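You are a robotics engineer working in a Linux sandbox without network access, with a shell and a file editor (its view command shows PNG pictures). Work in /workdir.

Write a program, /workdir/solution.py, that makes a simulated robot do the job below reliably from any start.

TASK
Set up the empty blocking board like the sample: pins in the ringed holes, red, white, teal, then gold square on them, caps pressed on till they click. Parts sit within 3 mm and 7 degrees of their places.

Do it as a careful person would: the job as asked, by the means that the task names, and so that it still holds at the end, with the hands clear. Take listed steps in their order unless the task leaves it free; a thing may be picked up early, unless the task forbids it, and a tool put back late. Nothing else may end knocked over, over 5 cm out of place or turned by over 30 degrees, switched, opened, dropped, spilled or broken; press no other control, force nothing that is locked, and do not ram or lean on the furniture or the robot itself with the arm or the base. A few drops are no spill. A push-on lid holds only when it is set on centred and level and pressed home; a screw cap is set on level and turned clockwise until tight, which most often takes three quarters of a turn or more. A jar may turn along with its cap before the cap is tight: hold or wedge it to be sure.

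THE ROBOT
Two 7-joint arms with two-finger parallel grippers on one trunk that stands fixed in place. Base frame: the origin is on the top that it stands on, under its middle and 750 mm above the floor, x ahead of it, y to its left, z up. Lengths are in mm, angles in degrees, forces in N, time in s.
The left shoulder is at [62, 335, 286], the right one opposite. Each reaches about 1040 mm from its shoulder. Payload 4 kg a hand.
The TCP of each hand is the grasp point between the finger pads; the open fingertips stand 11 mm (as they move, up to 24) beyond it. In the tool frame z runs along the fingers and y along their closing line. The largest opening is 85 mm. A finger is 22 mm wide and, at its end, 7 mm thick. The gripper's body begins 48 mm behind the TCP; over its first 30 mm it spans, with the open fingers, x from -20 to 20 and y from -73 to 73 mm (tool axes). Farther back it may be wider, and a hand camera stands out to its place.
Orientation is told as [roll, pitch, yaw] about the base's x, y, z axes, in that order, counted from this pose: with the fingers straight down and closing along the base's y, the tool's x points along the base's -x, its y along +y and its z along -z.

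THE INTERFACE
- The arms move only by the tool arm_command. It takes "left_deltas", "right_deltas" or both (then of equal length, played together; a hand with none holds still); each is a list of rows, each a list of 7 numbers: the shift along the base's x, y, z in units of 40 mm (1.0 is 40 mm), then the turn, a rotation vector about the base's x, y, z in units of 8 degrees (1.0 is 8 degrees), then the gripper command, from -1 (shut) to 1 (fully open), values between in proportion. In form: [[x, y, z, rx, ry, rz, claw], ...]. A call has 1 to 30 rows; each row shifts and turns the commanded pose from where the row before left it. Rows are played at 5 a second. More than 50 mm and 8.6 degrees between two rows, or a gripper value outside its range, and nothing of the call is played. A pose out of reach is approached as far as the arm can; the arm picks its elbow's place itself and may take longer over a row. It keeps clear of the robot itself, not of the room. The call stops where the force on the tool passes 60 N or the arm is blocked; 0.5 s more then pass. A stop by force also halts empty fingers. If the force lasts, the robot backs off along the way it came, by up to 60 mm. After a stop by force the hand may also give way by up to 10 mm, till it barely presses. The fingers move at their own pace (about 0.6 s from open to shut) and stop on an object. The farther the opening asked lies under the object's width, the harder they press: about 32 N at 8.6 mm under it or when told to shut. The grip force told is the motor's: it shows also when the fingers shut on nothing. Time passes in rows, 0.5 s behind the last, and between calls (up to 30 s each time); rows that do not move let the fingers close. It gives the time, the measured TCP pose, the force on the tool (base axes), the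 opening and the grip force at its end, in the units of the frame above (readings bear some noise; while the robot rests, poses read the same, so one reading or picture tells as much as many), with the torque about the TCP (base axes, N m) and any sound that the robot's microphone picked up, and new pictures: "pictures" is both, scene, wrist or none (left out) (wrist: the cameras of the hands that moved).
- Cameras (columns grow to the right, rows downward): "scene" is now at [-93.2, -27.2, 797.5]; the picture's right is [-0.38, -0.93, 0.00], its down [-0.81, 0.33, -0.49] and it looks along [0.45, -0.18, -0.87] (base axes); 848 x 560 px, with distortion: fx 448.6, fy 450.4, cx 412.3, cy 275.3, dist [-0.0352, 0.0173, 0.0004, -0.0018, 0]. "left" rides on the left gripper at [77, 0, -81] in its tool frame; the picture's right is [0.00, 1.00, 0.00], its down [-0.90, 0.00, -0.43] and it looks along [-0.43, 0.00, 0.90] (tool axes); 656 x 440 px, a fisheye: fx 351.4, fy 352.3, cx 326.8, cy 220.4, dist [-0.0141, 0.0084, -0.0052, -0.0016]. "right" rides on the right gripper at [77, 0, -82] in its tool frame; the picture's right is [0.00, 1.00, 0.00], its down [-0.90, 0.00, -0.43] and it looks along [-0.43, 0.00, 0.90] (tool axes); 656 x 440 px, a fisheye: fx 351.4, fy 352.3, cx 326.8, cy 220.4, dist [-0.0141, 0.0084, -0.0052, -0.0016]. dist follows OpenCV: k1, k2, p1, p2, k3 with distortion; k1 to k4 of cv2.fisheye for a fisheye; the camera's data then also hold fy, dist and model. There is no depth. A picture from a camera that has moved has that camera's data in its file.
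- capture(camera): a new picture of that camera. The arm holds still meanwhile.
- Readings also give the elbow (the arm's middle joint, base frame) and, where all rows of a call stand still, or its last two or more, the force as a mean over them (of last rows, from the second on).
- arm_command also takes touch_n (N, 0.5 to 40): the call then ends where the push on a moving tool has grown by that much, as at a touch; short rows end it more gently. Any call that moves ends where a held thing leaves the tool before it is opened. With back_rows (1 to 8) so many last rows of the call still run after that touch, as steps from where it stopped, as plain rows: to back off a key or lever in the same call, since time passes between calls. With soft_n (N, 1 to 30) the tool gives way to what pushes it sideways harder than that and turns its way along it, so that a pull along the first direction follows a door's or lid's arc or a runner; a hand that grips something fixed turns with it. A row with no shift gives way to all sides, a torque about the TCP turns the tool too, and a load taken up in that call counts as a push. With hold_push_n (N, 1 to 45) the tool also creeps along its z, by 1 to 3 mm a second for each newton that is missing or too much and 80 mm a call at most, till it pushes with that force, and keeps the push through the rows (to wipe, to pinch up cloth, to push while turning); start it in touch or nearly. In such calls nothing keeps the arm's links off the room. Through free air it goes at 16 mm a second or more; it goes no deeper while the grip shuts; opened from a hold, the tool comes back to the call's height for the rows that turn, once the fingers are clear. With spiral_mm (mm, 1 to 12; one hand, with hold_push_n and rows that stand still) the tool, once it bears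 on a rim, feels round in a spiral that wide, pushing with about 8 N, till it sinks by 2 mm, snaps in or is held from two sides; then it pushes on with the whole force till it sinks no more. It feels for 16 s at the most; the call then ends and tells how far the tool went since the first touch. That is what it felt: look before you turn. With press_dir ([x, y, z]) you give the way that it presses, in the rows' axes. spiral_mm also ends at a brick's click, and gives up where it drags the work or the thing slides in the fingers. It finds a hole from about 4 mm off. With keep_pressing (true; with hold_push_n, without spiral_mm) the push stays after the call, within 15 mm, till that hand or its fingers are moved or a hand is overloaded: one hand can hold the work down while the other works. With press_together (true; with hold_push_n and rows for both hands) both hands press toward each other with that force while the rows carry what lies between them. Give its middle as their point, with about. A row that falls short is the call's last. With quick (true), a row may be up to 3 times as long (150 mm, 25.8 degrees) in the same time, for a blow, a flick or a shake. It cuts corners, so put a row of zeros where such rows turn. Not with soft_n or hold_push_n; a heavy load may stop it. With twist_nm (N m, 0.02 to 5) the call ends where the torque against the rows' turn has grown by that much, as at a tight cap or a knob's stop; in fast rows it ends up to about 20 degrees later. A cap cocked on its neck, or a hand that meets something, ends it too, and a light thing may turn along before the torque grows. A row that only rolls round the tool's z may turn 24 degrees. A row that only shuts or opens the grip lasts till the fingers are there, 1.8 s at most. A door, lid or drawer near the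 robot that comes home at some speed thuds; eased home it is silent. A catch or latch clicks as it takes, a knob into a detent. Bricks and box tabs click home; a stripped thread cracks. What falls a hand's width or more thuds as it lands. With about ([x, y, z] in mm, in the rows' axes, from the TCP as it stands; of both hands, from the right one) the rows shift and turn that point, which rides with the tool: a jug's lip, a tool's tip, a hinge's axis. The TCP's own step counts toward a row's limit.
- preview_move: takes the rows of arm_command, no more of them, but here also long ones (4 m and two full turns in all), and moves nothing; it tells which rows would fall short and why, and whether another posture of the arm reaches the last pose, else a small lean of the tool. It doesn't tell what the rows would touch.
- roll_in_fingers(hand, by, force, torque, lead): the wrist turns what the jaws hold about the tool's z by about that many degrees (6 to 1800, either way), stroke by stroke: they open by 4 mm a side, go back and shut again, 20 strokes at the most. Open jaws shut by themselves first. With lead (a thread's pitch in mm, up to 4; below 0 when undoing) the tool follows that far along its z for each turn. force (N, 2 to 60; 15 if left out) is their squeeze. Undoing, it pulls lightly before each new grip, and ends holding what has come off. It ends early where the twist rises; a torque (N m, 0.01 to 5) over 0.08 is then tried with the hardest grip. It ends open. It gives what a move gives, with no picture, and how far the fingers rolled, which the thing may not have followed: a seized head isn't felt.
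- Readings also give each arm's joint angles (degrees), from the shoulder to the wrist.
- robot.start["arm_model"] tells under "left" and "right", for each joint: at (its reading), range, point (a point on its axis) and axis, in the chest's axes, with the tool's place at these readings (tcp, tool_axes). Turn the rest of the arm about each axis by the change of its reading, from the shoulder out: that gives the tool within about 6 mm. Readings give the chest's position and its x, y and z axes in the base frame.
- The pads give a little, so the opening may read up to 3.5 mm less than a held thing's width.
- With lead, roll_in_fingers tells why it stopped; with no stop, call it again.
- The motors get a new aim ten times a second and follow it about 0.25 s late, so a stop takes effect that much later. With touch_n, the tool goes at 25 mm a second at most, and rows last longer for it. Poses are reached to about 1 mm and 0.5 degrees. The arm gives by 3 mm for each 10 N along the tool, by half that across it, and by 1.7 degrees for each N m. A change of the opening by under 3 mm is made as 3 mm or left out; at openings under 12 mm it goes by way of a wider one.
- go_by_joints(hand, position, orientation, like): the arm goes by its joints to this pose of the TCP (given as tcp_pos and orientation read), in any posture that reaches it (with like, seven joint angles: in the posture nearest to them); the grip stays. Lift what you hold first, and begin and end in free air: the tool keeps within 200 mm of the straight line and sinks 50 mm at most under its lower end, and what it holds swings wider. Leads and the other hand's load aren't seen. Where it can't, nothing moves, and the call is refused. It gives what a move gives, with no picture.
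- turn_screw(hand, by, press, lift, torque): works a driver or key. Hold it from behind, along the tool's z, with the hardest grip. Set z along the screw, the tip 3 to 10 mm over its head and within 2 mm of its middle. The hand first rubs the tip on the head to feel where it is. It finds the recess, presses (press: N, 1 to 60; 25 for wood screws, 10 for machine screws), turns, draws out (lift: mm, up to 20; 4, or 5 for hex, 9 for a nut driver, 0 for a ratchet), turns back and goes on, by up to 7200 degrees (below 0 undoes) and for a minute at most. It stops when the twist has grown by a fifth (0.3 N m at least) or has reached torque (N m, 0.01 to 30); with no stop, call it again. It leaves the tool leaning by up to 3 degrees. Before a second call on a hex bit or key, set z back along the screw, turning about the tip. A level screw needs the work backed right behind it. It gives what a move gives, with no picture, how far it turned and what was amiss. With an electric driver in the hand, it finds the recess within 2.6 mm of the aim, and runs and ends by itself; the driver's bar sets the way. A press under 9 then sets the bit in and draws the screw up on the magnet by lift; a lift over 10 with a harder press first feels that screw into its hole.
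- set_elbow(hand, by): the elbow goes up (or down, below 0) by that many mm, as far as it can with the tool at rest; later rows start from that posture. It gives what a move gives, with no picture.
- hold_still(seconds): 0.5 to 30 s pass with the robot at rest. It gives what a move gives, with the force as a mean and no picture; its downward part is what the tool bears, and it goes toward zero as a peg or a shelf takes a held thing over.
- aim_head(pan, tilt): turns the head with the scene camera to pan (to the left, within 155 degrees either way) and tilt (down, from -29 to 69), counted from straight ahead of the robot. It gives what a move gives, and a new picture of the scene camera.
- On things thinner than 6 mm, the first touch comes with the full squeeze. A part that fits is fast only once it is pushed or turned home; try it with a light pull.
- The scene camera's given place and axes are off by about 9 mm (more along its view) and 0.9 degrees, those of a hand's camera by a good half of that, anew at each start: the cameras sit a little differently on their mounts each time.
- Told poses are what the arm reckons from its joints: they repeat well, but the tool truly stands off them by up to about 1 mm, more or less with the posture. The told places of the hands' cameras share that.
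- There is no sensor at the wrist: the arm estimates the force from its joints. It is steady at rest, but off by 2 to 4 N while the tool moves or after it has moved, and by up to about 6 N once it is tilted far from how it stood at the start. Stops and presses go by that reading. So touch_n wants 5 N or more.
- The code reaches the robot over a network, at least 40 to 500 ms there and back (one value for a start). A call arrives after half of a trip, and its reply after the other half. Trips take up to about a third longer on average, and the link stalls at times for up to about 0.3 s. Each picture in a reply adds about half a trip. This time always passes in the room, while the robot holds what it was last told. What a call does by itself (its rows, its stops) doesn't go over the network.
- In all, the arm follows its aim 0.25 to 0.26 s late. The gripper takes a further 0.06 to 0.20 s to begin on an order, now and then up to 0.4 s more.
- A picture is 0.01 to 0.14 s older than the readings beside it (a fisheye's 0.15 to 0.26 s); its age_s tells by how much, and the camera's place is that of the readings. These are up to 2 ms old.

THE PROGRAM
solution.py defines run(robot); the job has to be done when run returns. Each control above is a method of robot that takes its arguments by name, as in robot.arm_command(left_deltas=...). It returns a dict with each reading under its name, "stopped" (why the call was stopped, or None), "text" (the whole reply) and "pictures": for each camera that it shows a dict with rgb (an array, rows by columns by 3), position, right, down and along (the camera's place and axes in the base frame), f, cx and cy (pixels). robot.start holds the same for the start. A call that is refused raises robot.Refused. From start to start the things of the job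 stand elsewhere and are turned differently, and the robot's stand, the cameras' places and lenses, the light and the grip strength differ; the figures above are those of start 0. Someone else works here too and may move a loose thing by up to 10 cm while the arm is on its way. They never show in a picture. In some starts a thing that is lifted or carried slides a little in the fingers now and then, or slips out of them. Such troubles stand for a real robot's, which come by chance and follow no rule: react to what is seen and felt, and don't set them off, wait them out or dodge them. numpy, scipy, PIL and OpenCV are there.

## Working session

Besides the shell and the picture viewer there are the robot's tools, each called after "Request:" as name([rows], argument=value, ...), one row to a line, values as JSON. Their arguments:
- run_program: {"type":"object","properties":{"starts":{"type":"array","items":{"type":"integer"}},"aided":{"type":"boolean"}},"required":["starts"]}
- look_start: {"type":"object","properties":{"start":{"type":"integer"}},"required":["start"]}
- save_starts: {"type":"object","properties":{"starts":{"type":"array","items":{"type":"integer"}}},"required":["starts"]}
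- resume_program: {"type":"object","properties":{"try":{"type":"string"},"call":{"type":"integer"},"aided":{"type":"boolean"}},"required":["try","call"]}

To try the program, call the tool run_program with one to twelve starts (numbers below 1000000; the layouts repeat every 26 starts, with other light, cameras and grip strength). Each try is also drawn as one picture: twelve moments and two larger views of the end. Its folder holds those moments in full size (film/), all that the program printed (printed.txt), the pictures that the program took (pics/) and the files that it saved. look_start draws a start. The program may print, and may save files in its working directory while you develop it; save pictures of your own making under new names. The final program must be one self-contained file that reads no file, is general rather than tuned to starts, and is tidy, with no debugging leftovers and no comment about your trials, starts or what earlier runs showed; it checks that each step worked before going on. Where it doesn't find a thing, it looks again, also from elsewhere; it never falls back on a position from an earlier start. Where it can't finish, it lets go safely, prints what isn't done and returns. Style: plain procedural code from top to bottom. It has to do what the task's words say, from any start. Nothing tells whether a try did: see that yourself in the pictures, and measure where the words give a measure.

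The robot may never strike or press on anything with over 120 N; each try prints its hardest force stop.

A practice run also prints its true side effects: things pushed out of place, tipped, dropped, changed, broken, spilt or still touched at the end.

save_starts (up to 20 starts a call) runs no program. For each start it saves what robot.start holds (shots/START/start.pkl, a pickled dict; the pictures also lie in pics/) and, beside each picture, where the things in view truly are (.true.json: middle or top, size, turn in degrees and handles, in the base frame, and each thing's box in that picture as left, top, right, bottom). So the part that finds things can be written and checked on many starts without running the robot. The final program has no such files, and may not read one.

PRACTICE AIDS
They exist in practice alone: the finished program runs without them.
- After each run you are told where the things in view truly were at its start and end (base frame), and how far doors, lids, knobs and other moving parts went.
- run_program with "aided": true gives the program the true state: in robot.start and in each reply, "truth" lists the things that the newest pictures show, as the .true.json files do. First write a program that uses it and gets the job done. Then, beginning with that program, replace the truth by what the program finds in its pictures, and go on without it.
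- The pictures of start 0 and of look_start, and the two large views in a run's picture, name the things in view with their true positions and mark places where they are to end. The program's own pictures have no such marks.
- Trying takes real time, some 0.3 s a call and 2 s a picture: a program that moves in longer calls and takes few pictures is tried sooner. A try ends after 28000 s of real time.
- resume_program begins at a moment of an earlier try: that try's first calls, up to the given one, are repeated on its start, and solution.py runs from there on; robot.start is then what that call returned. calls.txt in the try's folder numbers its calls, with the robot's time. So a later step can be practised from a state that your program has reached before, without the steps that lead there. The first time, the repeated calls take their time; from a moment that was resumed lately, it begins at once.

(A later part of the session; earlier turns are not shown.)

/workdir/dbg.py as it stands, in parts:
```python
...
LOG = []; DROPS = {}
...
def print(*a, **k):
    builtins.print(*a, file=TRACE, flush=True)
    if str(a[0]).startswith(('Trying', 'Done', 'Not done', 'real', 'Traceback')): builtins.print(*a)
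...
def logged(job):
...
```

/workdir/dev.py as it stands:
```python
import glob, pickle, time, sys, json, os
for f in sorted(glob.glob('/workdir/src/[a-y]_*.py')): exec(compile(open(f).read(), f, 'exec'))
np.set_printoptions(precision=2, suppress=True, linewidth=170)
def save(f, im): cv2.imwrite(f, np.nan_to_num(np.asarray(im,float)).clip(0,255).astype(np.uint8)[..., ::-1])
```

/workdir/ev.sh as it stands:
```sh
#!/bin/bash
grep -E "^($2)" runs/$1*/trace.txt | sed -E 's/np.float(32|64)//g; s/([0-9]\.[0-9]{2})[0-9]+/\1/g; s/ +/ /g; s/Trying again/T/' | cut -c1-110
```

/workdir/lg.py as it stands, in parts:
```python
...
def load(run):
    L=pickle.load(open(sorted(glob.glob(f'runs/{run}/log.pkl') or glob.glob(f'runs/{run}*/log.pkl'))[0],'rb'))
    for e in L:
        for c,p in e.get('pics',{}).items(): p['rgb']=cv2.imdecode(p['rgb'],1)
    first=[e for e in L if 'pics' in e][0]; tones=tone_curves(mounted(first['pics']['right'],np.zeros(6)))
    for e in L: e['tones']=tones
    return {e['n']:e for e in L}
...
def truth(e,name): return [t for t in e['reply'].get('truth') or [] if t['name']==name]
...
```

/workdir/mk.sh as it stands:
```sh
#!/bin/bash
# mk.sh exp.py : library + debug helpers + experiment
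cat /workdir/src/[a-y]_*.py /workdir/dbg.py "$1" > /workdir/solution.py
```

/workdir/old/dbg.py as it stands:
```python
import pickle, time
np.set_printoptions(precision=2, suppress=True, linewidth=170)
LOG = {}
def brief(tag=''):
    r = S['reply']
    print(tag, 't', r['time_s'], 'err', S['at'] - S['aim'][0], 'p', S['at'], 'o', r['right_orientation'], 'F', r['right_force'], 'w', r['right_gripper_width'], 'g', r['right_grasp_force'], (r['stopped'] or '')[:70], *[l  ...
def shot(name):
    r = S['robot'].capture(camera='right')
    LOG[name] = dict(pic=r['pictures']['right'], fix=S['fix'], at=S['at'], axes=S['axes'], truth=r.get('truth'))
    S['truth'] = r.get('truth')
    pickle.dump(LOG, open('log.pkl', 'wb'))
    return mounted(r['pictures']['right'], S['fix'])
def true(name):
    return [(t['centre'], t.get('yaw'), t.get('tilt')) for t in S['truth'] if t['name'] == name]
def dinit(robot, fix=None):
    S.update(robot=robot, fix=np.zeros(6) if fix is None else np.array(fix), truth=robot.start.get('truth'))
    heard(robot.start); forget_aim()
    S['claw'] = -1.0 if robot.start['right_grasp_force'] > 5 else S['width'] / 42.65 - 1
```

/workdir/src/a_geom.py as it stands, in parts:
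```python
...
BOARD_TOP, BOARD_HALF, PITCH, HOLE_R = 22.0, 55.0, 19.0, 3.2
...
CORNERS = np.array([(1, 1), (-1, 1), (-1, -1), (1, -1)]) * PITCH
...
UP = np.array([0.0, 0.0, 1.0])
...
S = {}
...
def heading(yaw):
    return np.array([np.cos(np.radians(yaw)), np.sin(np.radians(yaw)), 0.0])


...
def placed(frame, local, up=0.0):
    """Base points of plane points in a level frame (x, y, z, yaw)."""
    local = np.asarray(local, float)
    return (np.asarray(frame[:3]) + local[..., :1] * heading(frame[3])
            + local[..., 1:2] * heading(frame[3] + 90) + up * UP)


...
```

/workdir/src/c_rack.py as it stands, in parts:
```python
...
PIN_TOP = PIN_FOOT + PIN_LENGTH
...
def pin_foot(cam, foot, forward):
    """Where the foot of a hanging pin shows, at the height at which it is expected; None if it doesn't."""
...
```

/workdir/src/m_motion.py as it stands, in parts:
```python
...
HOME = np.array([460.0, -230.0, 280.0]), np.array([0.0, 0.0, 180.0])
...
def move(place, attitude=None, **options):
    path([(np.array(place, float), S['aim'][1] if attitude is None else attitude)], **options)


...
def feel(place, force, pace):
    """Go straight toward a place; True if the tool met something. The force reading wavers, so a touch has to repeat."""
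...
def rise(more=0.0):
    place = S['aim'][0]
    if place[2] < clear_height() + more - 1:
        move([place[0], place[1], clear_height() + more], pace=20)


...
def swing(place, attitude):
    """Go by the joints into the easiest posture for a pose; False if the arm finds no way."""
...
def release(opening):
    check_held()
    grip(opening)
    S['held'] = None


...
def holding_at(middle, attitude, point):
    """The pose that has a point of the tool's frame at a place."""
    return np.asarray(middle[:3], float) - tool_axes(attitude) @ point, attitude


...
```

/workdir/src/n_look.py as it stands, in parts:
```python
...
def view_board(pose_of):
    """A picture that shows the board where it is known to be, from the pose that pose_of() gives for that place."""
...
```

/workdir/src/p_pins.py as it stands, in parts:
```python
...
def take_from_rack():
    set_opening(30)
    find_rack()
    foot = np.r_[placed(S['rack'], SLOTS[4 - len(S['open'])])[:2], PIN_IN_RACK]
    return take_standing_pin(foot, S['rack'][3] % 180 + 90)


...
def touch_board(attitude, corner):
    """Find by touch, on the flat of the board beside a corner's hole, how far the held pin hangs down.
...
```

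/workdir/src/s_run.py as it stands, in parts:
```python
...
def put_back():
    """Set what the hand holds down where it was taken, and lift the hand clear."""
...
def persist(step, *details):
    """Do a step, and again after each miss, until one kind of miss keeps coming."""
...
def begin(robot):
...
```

```bash
cd /workdir && cat > q1.py <<'E'
from lg import *
for run,a in (('024_start512',54),('024_start513',55)):
    L=load(run)
    for n in (a,a+5,a+6): e=L[n]; print(run,n,e['state']['board'],e['state']['point'],e['state']['aim'],e['reply']['right_joint angles'])
    print(placed(L[a]['state']['board'],CORNERS)[:,:2].ravel())
    for n in range(a+4,a+50):
        e=L[n]
        if 'push' in e['who'] and 'push' not in L[n-1]['who']: print(np.round((e['at']+e['axes']@e['state']['point']),1), end=' ')
    print()
    for n,e in L.items():
        if 'pics' in e and a+45<n<a+75: print(n,e['who'][-2],[(t['centre'],t['yaw']) for t in truth(e,'blocking board')],[(t['centre'],t['tilt']) for t in truth(e,'blocking pin') if t['centre'][2]!=36]); break
E
python q1.py; for r in runs/0{16,18,19,23,24}_*; do awk '/^in hand/{c=0} /^thread/{c++} /^depth/{printf "%d ", c}' $r/trace.txt; done | tr ' ' '\n' | sort -n | uniq -c | tr '\n' ';'; for r in runs/019_start22[67]; do grep -m1 -A3 "^in hand" $r/trace.txt | cut -c1-200; done
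```

```text
024_start512 54 [ 430.37 -234.65   21.57   -6.78] [-0.36 -0.   65.8 ] (array([ 374.12, -221.89,  151.84]), array([  0. ,   0. , 167.6])) [-3.2, 29.0, -17.0, 111.1, 12.4, 41.6, -33.3]
024_start512 59 [ 430.37 -234.65   21.57   -6.78] [-0.49  0.25 65.83] (array([ 447.53, -255.62,   79.4 ]), array([  0. ,   0. , 167.6])) [-0.3, 31.2, -15.3, 113.4, 13.2, 37.0, -35.8]
024_start512 60 [ 430.37 -234.65   21.57   -6.78] [-0.49  0.25 65.83] (array([ 447.53, -255.62,   79.4 ]), array([  0. ,   0. , 167.6])) [-0.3, 31.2, -15.3, 113.5, 13.1, 37.0, -35.7]
[ 451.48 -218.02  413.75 -213.54  409.26 -251.27  447.   -255.76]
[ 448.  -255.8   34.3] [ 448.8 -255.9   34.3] [ 448.  -253.9   34.4] [ 446.4 -254.1   34.5] [ 446.  -255.3   34.3] [ 446.7 -256.8   34. ] [ 447.3 -257.    34.4] [ 449.9 -255.6   34.5] [ 449.7 -254.5   34.1] [ 448.5 -253.2   34.3] [ 447.3 -253.3   34.3] [ 446.1 -253.3   34.3] 
115 look_at [([430.0, -234.0, 11.0], -97.0)] [([449.0, -253.0, 25.0], 90)]
024_start513 55 [ 440.42 -248.7    22.09  -41.12] [-0.15 -0.   65.5 ] (array([ 383.51, -240.08,  151.58]), array([  0.08,   0.04, 171.69])) [-3.0, 32.5, -20.5, 105.4, 15.6, 45.1, -34.0]
024_start513 60 [ 440.42 -248.7    22.09  -41.12] [-0.4  -0.5  65.01] (array([ 467.56, -247.43,   79.1 ]), array([  0.08,  -0.04, 171.65])) [-1.9, 33.6, -18.9, 109.3, 16.4, 39.9, -35.2]
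024_start513 61 [ 440.42 -248.7    22.09  -41.12] [-0.4  -0.5  65.01] (array([ 467.56, -247.43,   79.1 ]), array([  0.08,  -0.04, 171.65])) [-1.8, 33.6, -18.8, 109.3, 16.4, 39.9, -35.1]
[ 467.23 -246.88  438.61 -221.89  413.62 -250.51  442.24 -275.51]
[ 466.9 -247.5   35.1] [ 468.3 -247.    35.4] [ 467.6 -246.2   34.7] [ 466.4 -246.3   35.1] [ 466.3 -246.6   34.9] [ 466.5 -247.9   34.8] [ 467.6 -247.9   34.7] [ 470.2 -247.3   34.5] [ 469.2 -245.8   34.8] [ 469.3 -245.    35.1] [ 467.  -244.3   34.8] [ 465.8 -244.4   35.3] 
119 look_at [([441.0, -250.0, 11.0], 139.0)] [([471.0, -247.0, 25.0], 90)]
     74 1;      3 4;      1 5;      1 6;      1 11;      2 12;      1 13;      1 16;      1 17;grep: runs/019_start22[67]/trace.txt: No such file or directory
```

```bash
cd /workdir && cat > e9.py <<'E'
def job(robot):
    begin(robot); swing(*HOME); persist(calibrate)
    for k in range(4):
        take_from_rack()
        attitude = S['over']; forward = -heading(attitude[2])
        def view(tag):
            cam = view_board(lambda: holding_at(np.r_[(S['board'][:3] - 58 * forward)[:2], PIN_TOP + 16], attitude, S['point']))
            foot = pin_foot(cam, S['at'] + S['axes'] @ S['point'], forward)
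            if foot is not None: S['point'] = (foot - S['at']) @ S['axes']
            print('view', tag, S['point'], foot is not None, S['board'][:2])
        view('A')
        corner = max(S['open'], key=lambda k: placed(S['board'], CORNERS[k]) @ forward)
        touch_board(attitude, corner)
        view('B')
        for j in range(5):
            mouth = placed(S['board'], CORNERS[corner])
            place, _ = holding_at(mouth, attitude, S['point'])
            move(place + (PIN_TOP + 16 - BOARD_TOP) * UP)
            move(place + 13 * UP, attitude, pace=20, rest=3)
            a = S['at'] - place
            met = feel(place - 8 * UP, 6, 2.0)
            print('try', k, met, a @ S['axes'], (S['at'] - place) @ S['axes'], LOG[-1]['reply']['right_grasp_force'])
            if not met or S['at'][2] < place[2] - 5.6: break
            rise(); view('C')
        else:
            put_back(); return
        feel(S['aim'][0] - 14 * UP, 6, 2.5)
        print('depth', (S['at'] - place) @ S['axes'])
        release(20); rise(); S['open'].remove(corner)
run = logged(job)
E
./mk.sh e9.py
```

```text
(no output)
```

Request:
run_program(starts=[512,513,510,520], aided=true)

```text
start 512: the program ran to its end; ended at 235 s after 149 calls; force stops 0; side effects: none; picture: runs/025_start512/film.png
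truly, at the start (base frame, mm): blocking board middle [430.0, -234.0, 11.0], turned -97.0 degrees; blocking pin middle [539.0, -130.0, 36.0], turned 78.0 degrees; blocking pin middle [548.0, -86.0, 36.0], turned 78.0 degrees; blocking pin middle [558.0, -42.0, 36.0], turned 78.0 degrees; blocking pin middle [568.0, 2.0, 36.0], turned 78.0 degrees; granny square middle [204.0, -329.0, 19.0], turned 26.0 degrees; granny square middle [324.0, -371.0, 19.0], turned 26.0 degrees; granny square middle [243.0, -410.0, 19.0], turned 26.0 degrees; granny square middle [285.0, -290.0, 19.0], turned 26.0 degrees; pin cap middle [601.0, -164.0, 7.0], turned 110.0 degrees; pin cap middle [647.0, 94.0, 7.0], turned 149.0 degrees; pin cap middle [578.0, -205.0, 7.0], turned -106.0 degrees; pin cap middle [398.0, 93.0, 7.0], turned -116.0 degrees; rubber stamp middle [382.0, 28.0, 39.0], turned 45.0 degrees; pin rack middle [553.0, -64.0, 10.0], turned 78.0 degrees; kitchen scale middle [460.0, 219.0, 9.0], turned 45.0 degrees
truly, at the end (base frame, mm): blocking board middle [430.0, -234.0, 11.0], turned -97.0 degrees; blocking pin middle [447.0, -255.0, 38.0], turned 77.0 degrees; blocking pin middle [451.0, -218.0, 38.0], turned 77.0 degrees; blocking pin middle [409.0, -251.0, 38.0], turned 77.0 degrees; blocking pin middle [414.0, -213.0, 38.0], turned 78.0 degrees; granny square middle [204.0, -329.0, 19.0], turned 26.0 degrees; granny square middle [324.0, -371.0, 19.0], turned 26.0 degrees; granny square middle [243.0, -410.0, 19.0], turned 26.0 degrees; granny square middle [285.0, -290.0, 19.0], turned 26.0 degrees; pin cap middle [601.0, -164.0, 7.0], turned 110.0 degrees; pin cap middle [647.0, 94.0, 7.0], turned 149.0 degrees; pin cap middle [578.0, -205.0, 7.0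], turned -106.0 degrees; pin cap middle [398.0, 93.0, 7.0], turned -116.0 degrees; pin rack middle [553.0, -64.0, 10.0], turned 78.0 degrees; zero key middle [260.0, -72.0, 25.0], slid to -0.0 (shut 0.0, open 2.0); drying stand middle [264.0, -350.0, 8.0], turned 26.0 degrees
truly, parts that move: zero key slides from 0 (shut) to 2 (open) mm: -0 at the start, -0 to -0 on the way, -0 at the end; count key slides from 0 (shut) to 2 (open) mm: -0 at the start, -0 to -0 on the way, -0 at the end; kitchen scale tare button slides from 0 (shut) to 2 (open) mm: -0 at the start, -0 to -0 on the way, -0 at the end
real 471

start 513: the program ran to its end; ended at 195 s after 114 calls; force stops 0; side effects: block pin is still touched; picture: runs/025_start513/film.png
truly, at the start (base frame, mm): blocking board middle [441.0, -250.0, 11.0], turned 139.0 degrees; blocking pin middle [536.0, -120.0, 36.0], turned 82.0 degrees; blocking pin middle [542.0, -75.0, 36.0], turned 82.0 degrees; blocking pin middle [549.0, -31.0, 36.0], turned 82.0 degrees; blocking pin middle [555.0, 14.0, 36.0], turned 82.0 degrees; granny square middle [189.0, -344.0, 19.0], turned 63.0 degrees; granny square middle [310.0, -304.0, 19.0], turned 63.0 degrees; granny square middle [270.0, -384.0, 19.0], turned 63.0 degrees; granny square middle [229.0, -263.0, 19.0], turned 63.0 degrees; pin cap middle [369.0, -85.0, 7.0], turned -32.0 degrees; pin cap middle [590.0, -171.0, 7.0], turned -40.0 degrees; pin cap middle [465.0, 25.0, 7.0], turned 178.0 degrees; pin cap middle [478.0, -157.0, 7.0], turned -131.0 degrees; rubber stamp middle [382.0, 28.0, 39.0], turned 45.0 degrees; zero key middle [260.0, -72.0, 25.0], slid to -0.0 (shut 0.0, open 2.0); index card middle [290.0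, 120.0, 0.0], turned 135.0 degrees
truly, at the end (base frame, mm): blocking board middle [441.0, -250.0, 11.0], turned 139.0 degrees; blocking pin middle [468.0, -248.0, 38.0], turned 82.0 degrees; blocking pin middle [443.0, -277.0, 38.0], turned 109.0 degrees; blocking pin middle [435.0, -210.0, 54.0], turned 93.0 degrees; blocking pin middle [555.0, 14.0, 36.0], turned 82.0 degrees; granny square middle [189.0, -344.0, 19.0], turned 63.0 degrees; granny square middle [310.0, -304.0, 19.0], turned 63.0 degrees; granny square middle [270.0, -384.0, 19.0], turned 63.0 degrees; granny square middle [229.0, -263.0, 19.0], turned 63.0 degrees; pin cap middle [369.0, -85.0, 7.0], turned -32.0 degrees; pin cap middle [590.0, -171.0, 7.0], turned -40.0 degrees; pin cap middle [465.0, 25.0, 7.0], turned 178.0 degrees; pin cap middle [478.0, -157.0, 7.0], turned -131.0 degrees; pin rack middle [546.0, -53.0, 10.0], turned 82.0 degrees; zero key middle [260.0, -72.0, 25.0], slid to -0.0 (shut 0.0, open 2.0); drying stand middle [250.0, -324.0, 8.0], turned 63.0 degrees
truly, parts that move: zero key slides from 0 (shut) to 2 (open) mm: -0 at the start, -0 to -0 on the way, -0 at the end; count key slides from 0 (shut) to 2 (open) mm: -0 at the start, -0 to -0 on the way, -0 at the end; kitchen scale tare button slides from 0 (shut) to 2 (open) mm: -0 at the start, -0 to -0 on the way, -0 at the end
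Traceback Traceback (most recent call last):
  File "solution.py", line 1968, in inner
    job(Logged(robot))
    ~~~^^^^^^^^^^^^^^^
  File "solution.py", line 1986, in job
    touch_board(attitude, corner)
    ~~~~~~~~~~~^^^^^^^^^^^^^^^^^^
  File "solution.py", line 1416, in touch_board
    raise Missed('the pin had slid in the fingers')
<run_path>.Missed: the pin had slid in the fingers

real 373

start 510: the program ran to its end; ended at 238 s after 150 calls; force stops 0; side effects: none; picture: runs/025_start510/film.png
truly, at the start (base frame, mm): blocking board middle [504.0, -214.0, 11.0], turned 24.0 degrees; blocking pin middle [484.0, -67.0, 36.0], turned 45.0 degrees; blocking pin middle [516.0, -35.0, 36.0], turned 45.0 degrees; blocking pin middle [547.0, -3.0, 36.0], turned 45.0 degrees; blocking pin middle [579.0, 29.0, 36.0], turned 45.0 degrees; granny square middle [253.0, -332.0, 19.0], turned 30.0 degrees; granny square middle [376.0, -364.0, 19.0], turned 30.0 degrees; granny square middle [299.0, -410.0, 19.0], turned 30.0 degrees; granny square middle [331.0, -287.0, 19.0], turned 30.0 degrees; pin cap middle [726.0, -58.0, 7.0], turned 171.0 degrees; pin cap middle [636.0, -37.0, 7.0], turned -5.0 degrees; pin cap middle [617.0, -158.0, 7.0], turned 92.0 degrees; pin cap middle [405.0, -266.0, 7.0], turned 76.0 degrees; pin rack middle [532.0, -19.0, 10.0], turned 45.0 degrees; kitchen scale tare button middle [559.0, 197.0, 19.0], slid to -0.0 (shut 0.0, open 2.0); rubber stamp middle [382.0, 28.0, 39.0], turned 45.0 degrees
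truly, at the end (base frame, mm): blocking board middle [505.0, -214.0, 11.0], turned 24.0 degrees; blocking pin middle [530.0, -223.0, 38.0], turned 45.0 degrees; blocking pin middle [496.0, -239.0, 38.0], turned 46.0 degrees; blocking pin middle [515.0, -189.0, 38.0], turned 37.0 degrees; blocking pin middle [480.0, -205.0, 38.0], turned 32.0 degrees; granny square middle [253.0, -332.0, 19.0], turned 30.0 degrees; granny square middle [376.0, -364.0, 19.0], turned 30.0 degrees; granny square middle [299.0, -410.0, 19.0], turned 30.0 degrees; granny square middle [331.0, -287.0, 19.0], turned 30.0 degrees; pin cap middle [726.0, -58.0, 7.0], turned 171.0 degrees; pin cap middle [636.0, -37.0, 7.0], turned -5.0 degrees; pin cap middle [617.0, -158.0, 7.0], turned 92.0 degrees; pin cap middle [405.0, -266.0, 7.0], turned 76.0 degrees; pin rack middle [532.0, -19.0, 10.0], turned 45.0 degrees; drying stand middle [315.0, -348.0, 8.0], turned 30.0 degrees; rubber stamp middle [382.0, 28.0, 39.0], turned 45.0 degrees
truly, parts that move: kitchen scale tare button slides from 0 (shut) to 2 (open) mm: -0 at the start, -0 to -0 on the way, -0 at the end; press ram slides from 0 (shut) to 24 (open) mm: -0 at the start, -0 to -0 on the way, -0 at the end; zero key slides from 0 (shut) to 2 (open) mm: -0 at the start, -0 to -0 on the way, -0 at the end; count key slides from 0 (shut) to 2 (open) mm: -0 at the start, -0 to -0 on the way, -0 at the end
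real 484

start 520: the program ran to its end; ended at 229 s after 149 calls; force stops 0; side effects: none; picture: runs/025_start520/film.png
truly, at the start (base frame, mm): blocking board middle [412.0, -201.0, 11.0], turned -132.0 degrees; blocking pin middle [465.0, -52.0, 36.0], turned 13.0 degrees; blocking pin middle [509.0, -42.0, 36.0], turned 13.0 degrees; blocking pin middle [553.0, -31.0, 36.0], turned 13.0 degrees; blocking pin middle [596.0, -21.0, 36.0], turned 13.0 degrees; granny square middle [245.0, -388.0, 19.0], turned 50.0 degrees; granny square middle [372.0, -377.0, 19.0], turned 50.0 degrees; granny square middle [314.0, -446.0, 19.0], turned 50.0 degrees; granny square middle [303.0, -319.0, 19.0], turned 50.0 degrees; pin cap middle [510.0, -177.0, 7.0], turned -140.0 degrees; pin cap middle [272.0, -143.0, 7.0], turned -117.0 degrees; pin cap middle [255.0, -189.0, 7.0], turned 52.0 degrees; pin cap middle [501.0, -289.0, 7.0], turned 95.0 degrees; pin rack middle [531.0, -36.0, 10.0], turned 13.0 degrees; rubber stamp middle [382.0, 28.0, 39.0], turned 45.0 degrees; drying stand middle [308.0, -383.0, 8.0], turned 50.0 degrees
truly, at the end (base frame, mm): blocking board middle [413.0, -202.0, 11.0], turned -132.0 degrees; blocking pin middle [414.0, -229.0, 38.0], turned 13.0 degrees; blocking pin middle [440.0, -201.0, 38.0], turned 14.0 degrees; blocking pin middle [386.0, -203.0, 38.0], turned 13.0 degrees; blocking pin middle [412.0, -175.0, 38.0], turned 13.0 degrees; granny square middle [245.0, -388.0, 19.0], turned 50.0 degrees; granny square middle [372.0, -377.0, 19.0], turned 50.0 degrees; granny square middle [314.0, -446.0, 19.0], turned 50.0 degrees; granny square middle [303.0, -319.0, 19.0], turned 50.0 degrees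; pin cap middle [510.0, -177.0, 7.0], turned -140.0 degrees; pin cap middle [272.0, -143.0, 7.0], turned -117.0 degrees; pin cap middle [255.0, -189.0, 7.0], turned 52.0 degrees; pin cap middle [501.0, -289.0, 7.0], turned 95.0 degrees; zero key middle [260.0, -72.0, 25.0], slid to -0.0 (shut 0.0, open 2.0); pin rack middle [531.0, -36.0, 10.0], turned 13.0 degrees; count key middle [232.0, -100.0, 25.0], slid to -0.0 (shut 0.0, open 2.0)
truly, parts that move: press lever turns from 0 (shut) to 65 (open) degrees: -0 at the start, -0 to -0 on the way, -0 at the end; zero key slides from 0 (shut) to 2 (open) mm: -0 at the start, -0 to -0 on the way, -0 at the end; count key slides from 0 (shut) to 2 (open) mm: -0 at the start, -0 to -0 on the way, -0 at the end; kitchen scale tare button slides from 0 (shut) to 2 (open) mm: -0 at the start, -0 to -0 on the way, -0 at the end
real 463
```

```bash
cd /workdir && for s in 512 513 510 520; do echo == $s; ./ev.sh 025_start$s 'view|try|depth'; done
```

```text
== 512
view A [ 0.06 -0. 66.6 ] True [ 430.41 -234.35]
view B [-2.44 0.38 66.34] True [ 430.32 -234.54]
try 0 False [ -0.19 0.3 -12.83] [-0.17 0.37 7.67] 21.5
depth [-0.58 0.03 15.87]
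view A [-0.23 0.12 65.5 ] True [ 430.67 -234.54]
view B [-1.73 -0.25 65.5 ] True [ 430.74 -234.48]
try 1 False [ -0.56 0.13 -13.27] [-0.25 -0.07 8.63] 20.9
depth [ 0.03 -0.46 16.53]
view A [ 0.02 0. 66.1 ] True [ 430.71 -234.48]
view B [-1.61 -0.12 65.94] True [ 430.71 -234.45]
try 2 False [ -0.39 0.02 -13.19] [-0.24 0.09 8.31] 21.7
depth [ 0.12 -0.19 15.91]
view A [-0.15 0.38 65.8 ] True [ 430.74 -234.53]
view B [-1.53 0.37 65.69] True [ 430.95 -234.64]
try 3 False [ 0.09 0.32 -12.75] [-0.29 -0.08 8.35] 21.5
depth [-0.43 -0.25 15.85]
== 513
view A [ 0.1 -0.63 66.3 ] True [ 440.72 -248.42]
view B [-1.27 -0.87 66.23] True [ 440.79 -248.28]
try 0 False [ -0.02 -0.38 -13.41] [-0.51 0.06 7.79] 27.3
depth [-0.35 -0.28 16.09]
view A [-0.1 -0.5 66. ] True [ 440.9 -248.59]
view B [-1.35 -0.88 65.33] True [ 440.73 -248.6 ]
try 1 False [ 0.36 -0.53 -12.9 ] [-0.11 -0.55 8.5 ] 26.8
depth [ 0.24 -0.3 15.9 ]
view A [ 1.25 -1.25 65.59] True [ 440.85 -248.48]
== 510
view A [-0.2 0.12 66.5 ] True [ 504.47 -213.07]
view B [-0.83 -0. 66.66] True [ 504.46 -213.09]
try 0 False [ -0.06 0.09 -13.41] [-0.06 0.23 7.99] 21.4
depth [ 0.26 0.06 15.89]
view A [-0.46 -0.12 65.8 ] True [ 504.55 -213.14]
view B [-2.83 -0.5 65.94] True [ 504.78 -212.93]
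try 1 False [ 0.11 -0.09 -12.52] [ 0.11 -0.09 8.28] 21.7
depth [-0.15 -0.16 15.88]
view A [-0.46 -0.75 65.7 ] True [ 505.32 -212.96]
view B [-1.34 -0.5 65.74] True [ 505.08 -213.01]
try 2 False [ -0.23 -0.28 -12.74] [-0.3 -0.21 7.76] 21.4
depth [ 0.13 -0.07 15.96]
view A [-0.1 -0.38 65.7 ] True [ 505.39 -212.84]
view B [-1.1 -0.63 66.66] True [ 505.42 -212.81]
try 3 False [ -0.09 0.49 -12.93] [-0.19 -0.01 7.17] 21.8
depth [-0.35 0.13 16.37]
== 520
view A [-0.16 0.13 65.8 ] True [ 412.34 -202.53]
view B [-0.16 0.13 65.87] True [ 412.39 -202.61]
try 0 False [ 0.23 0.17 -12.89] [-0.48 -0.22 7.91] 28.1
depth [-0.36 -0.41 16.11]
view A [-0.77 0. 66. ] True [ 412.5 -202.45]
view B [-0.77 0. 66.14] True [ 412.56 -202.59]
try 1 False [ 0.02 0.07 -12.79] [-0.24 0.04 7.71] 28.2
depth [-0.32 -0.1 16.01]
view A [-0.49 -0.37 66.1 ] True [ 412.76 -202.54]
view B [-0.86 -0.12 66.08] True [ 412.62 -202.64]
try 2 False [ 0.1 0.1 -12.64] [-0.22 -0.32 8.16] 28.5
depth [ 0.07 -0.26 16.06]
view A [-0.29 -0.12 65.8 ] True [ 412.87 -202.74]
view B [-0.16 -0.37 66.34] True [ 413.1 -202.75]
try 3 False [ 0.05 0.36 -12.99] [-0.53 0.29 7.71] 28.0
depth [-0.17 0.1 16.51]
```

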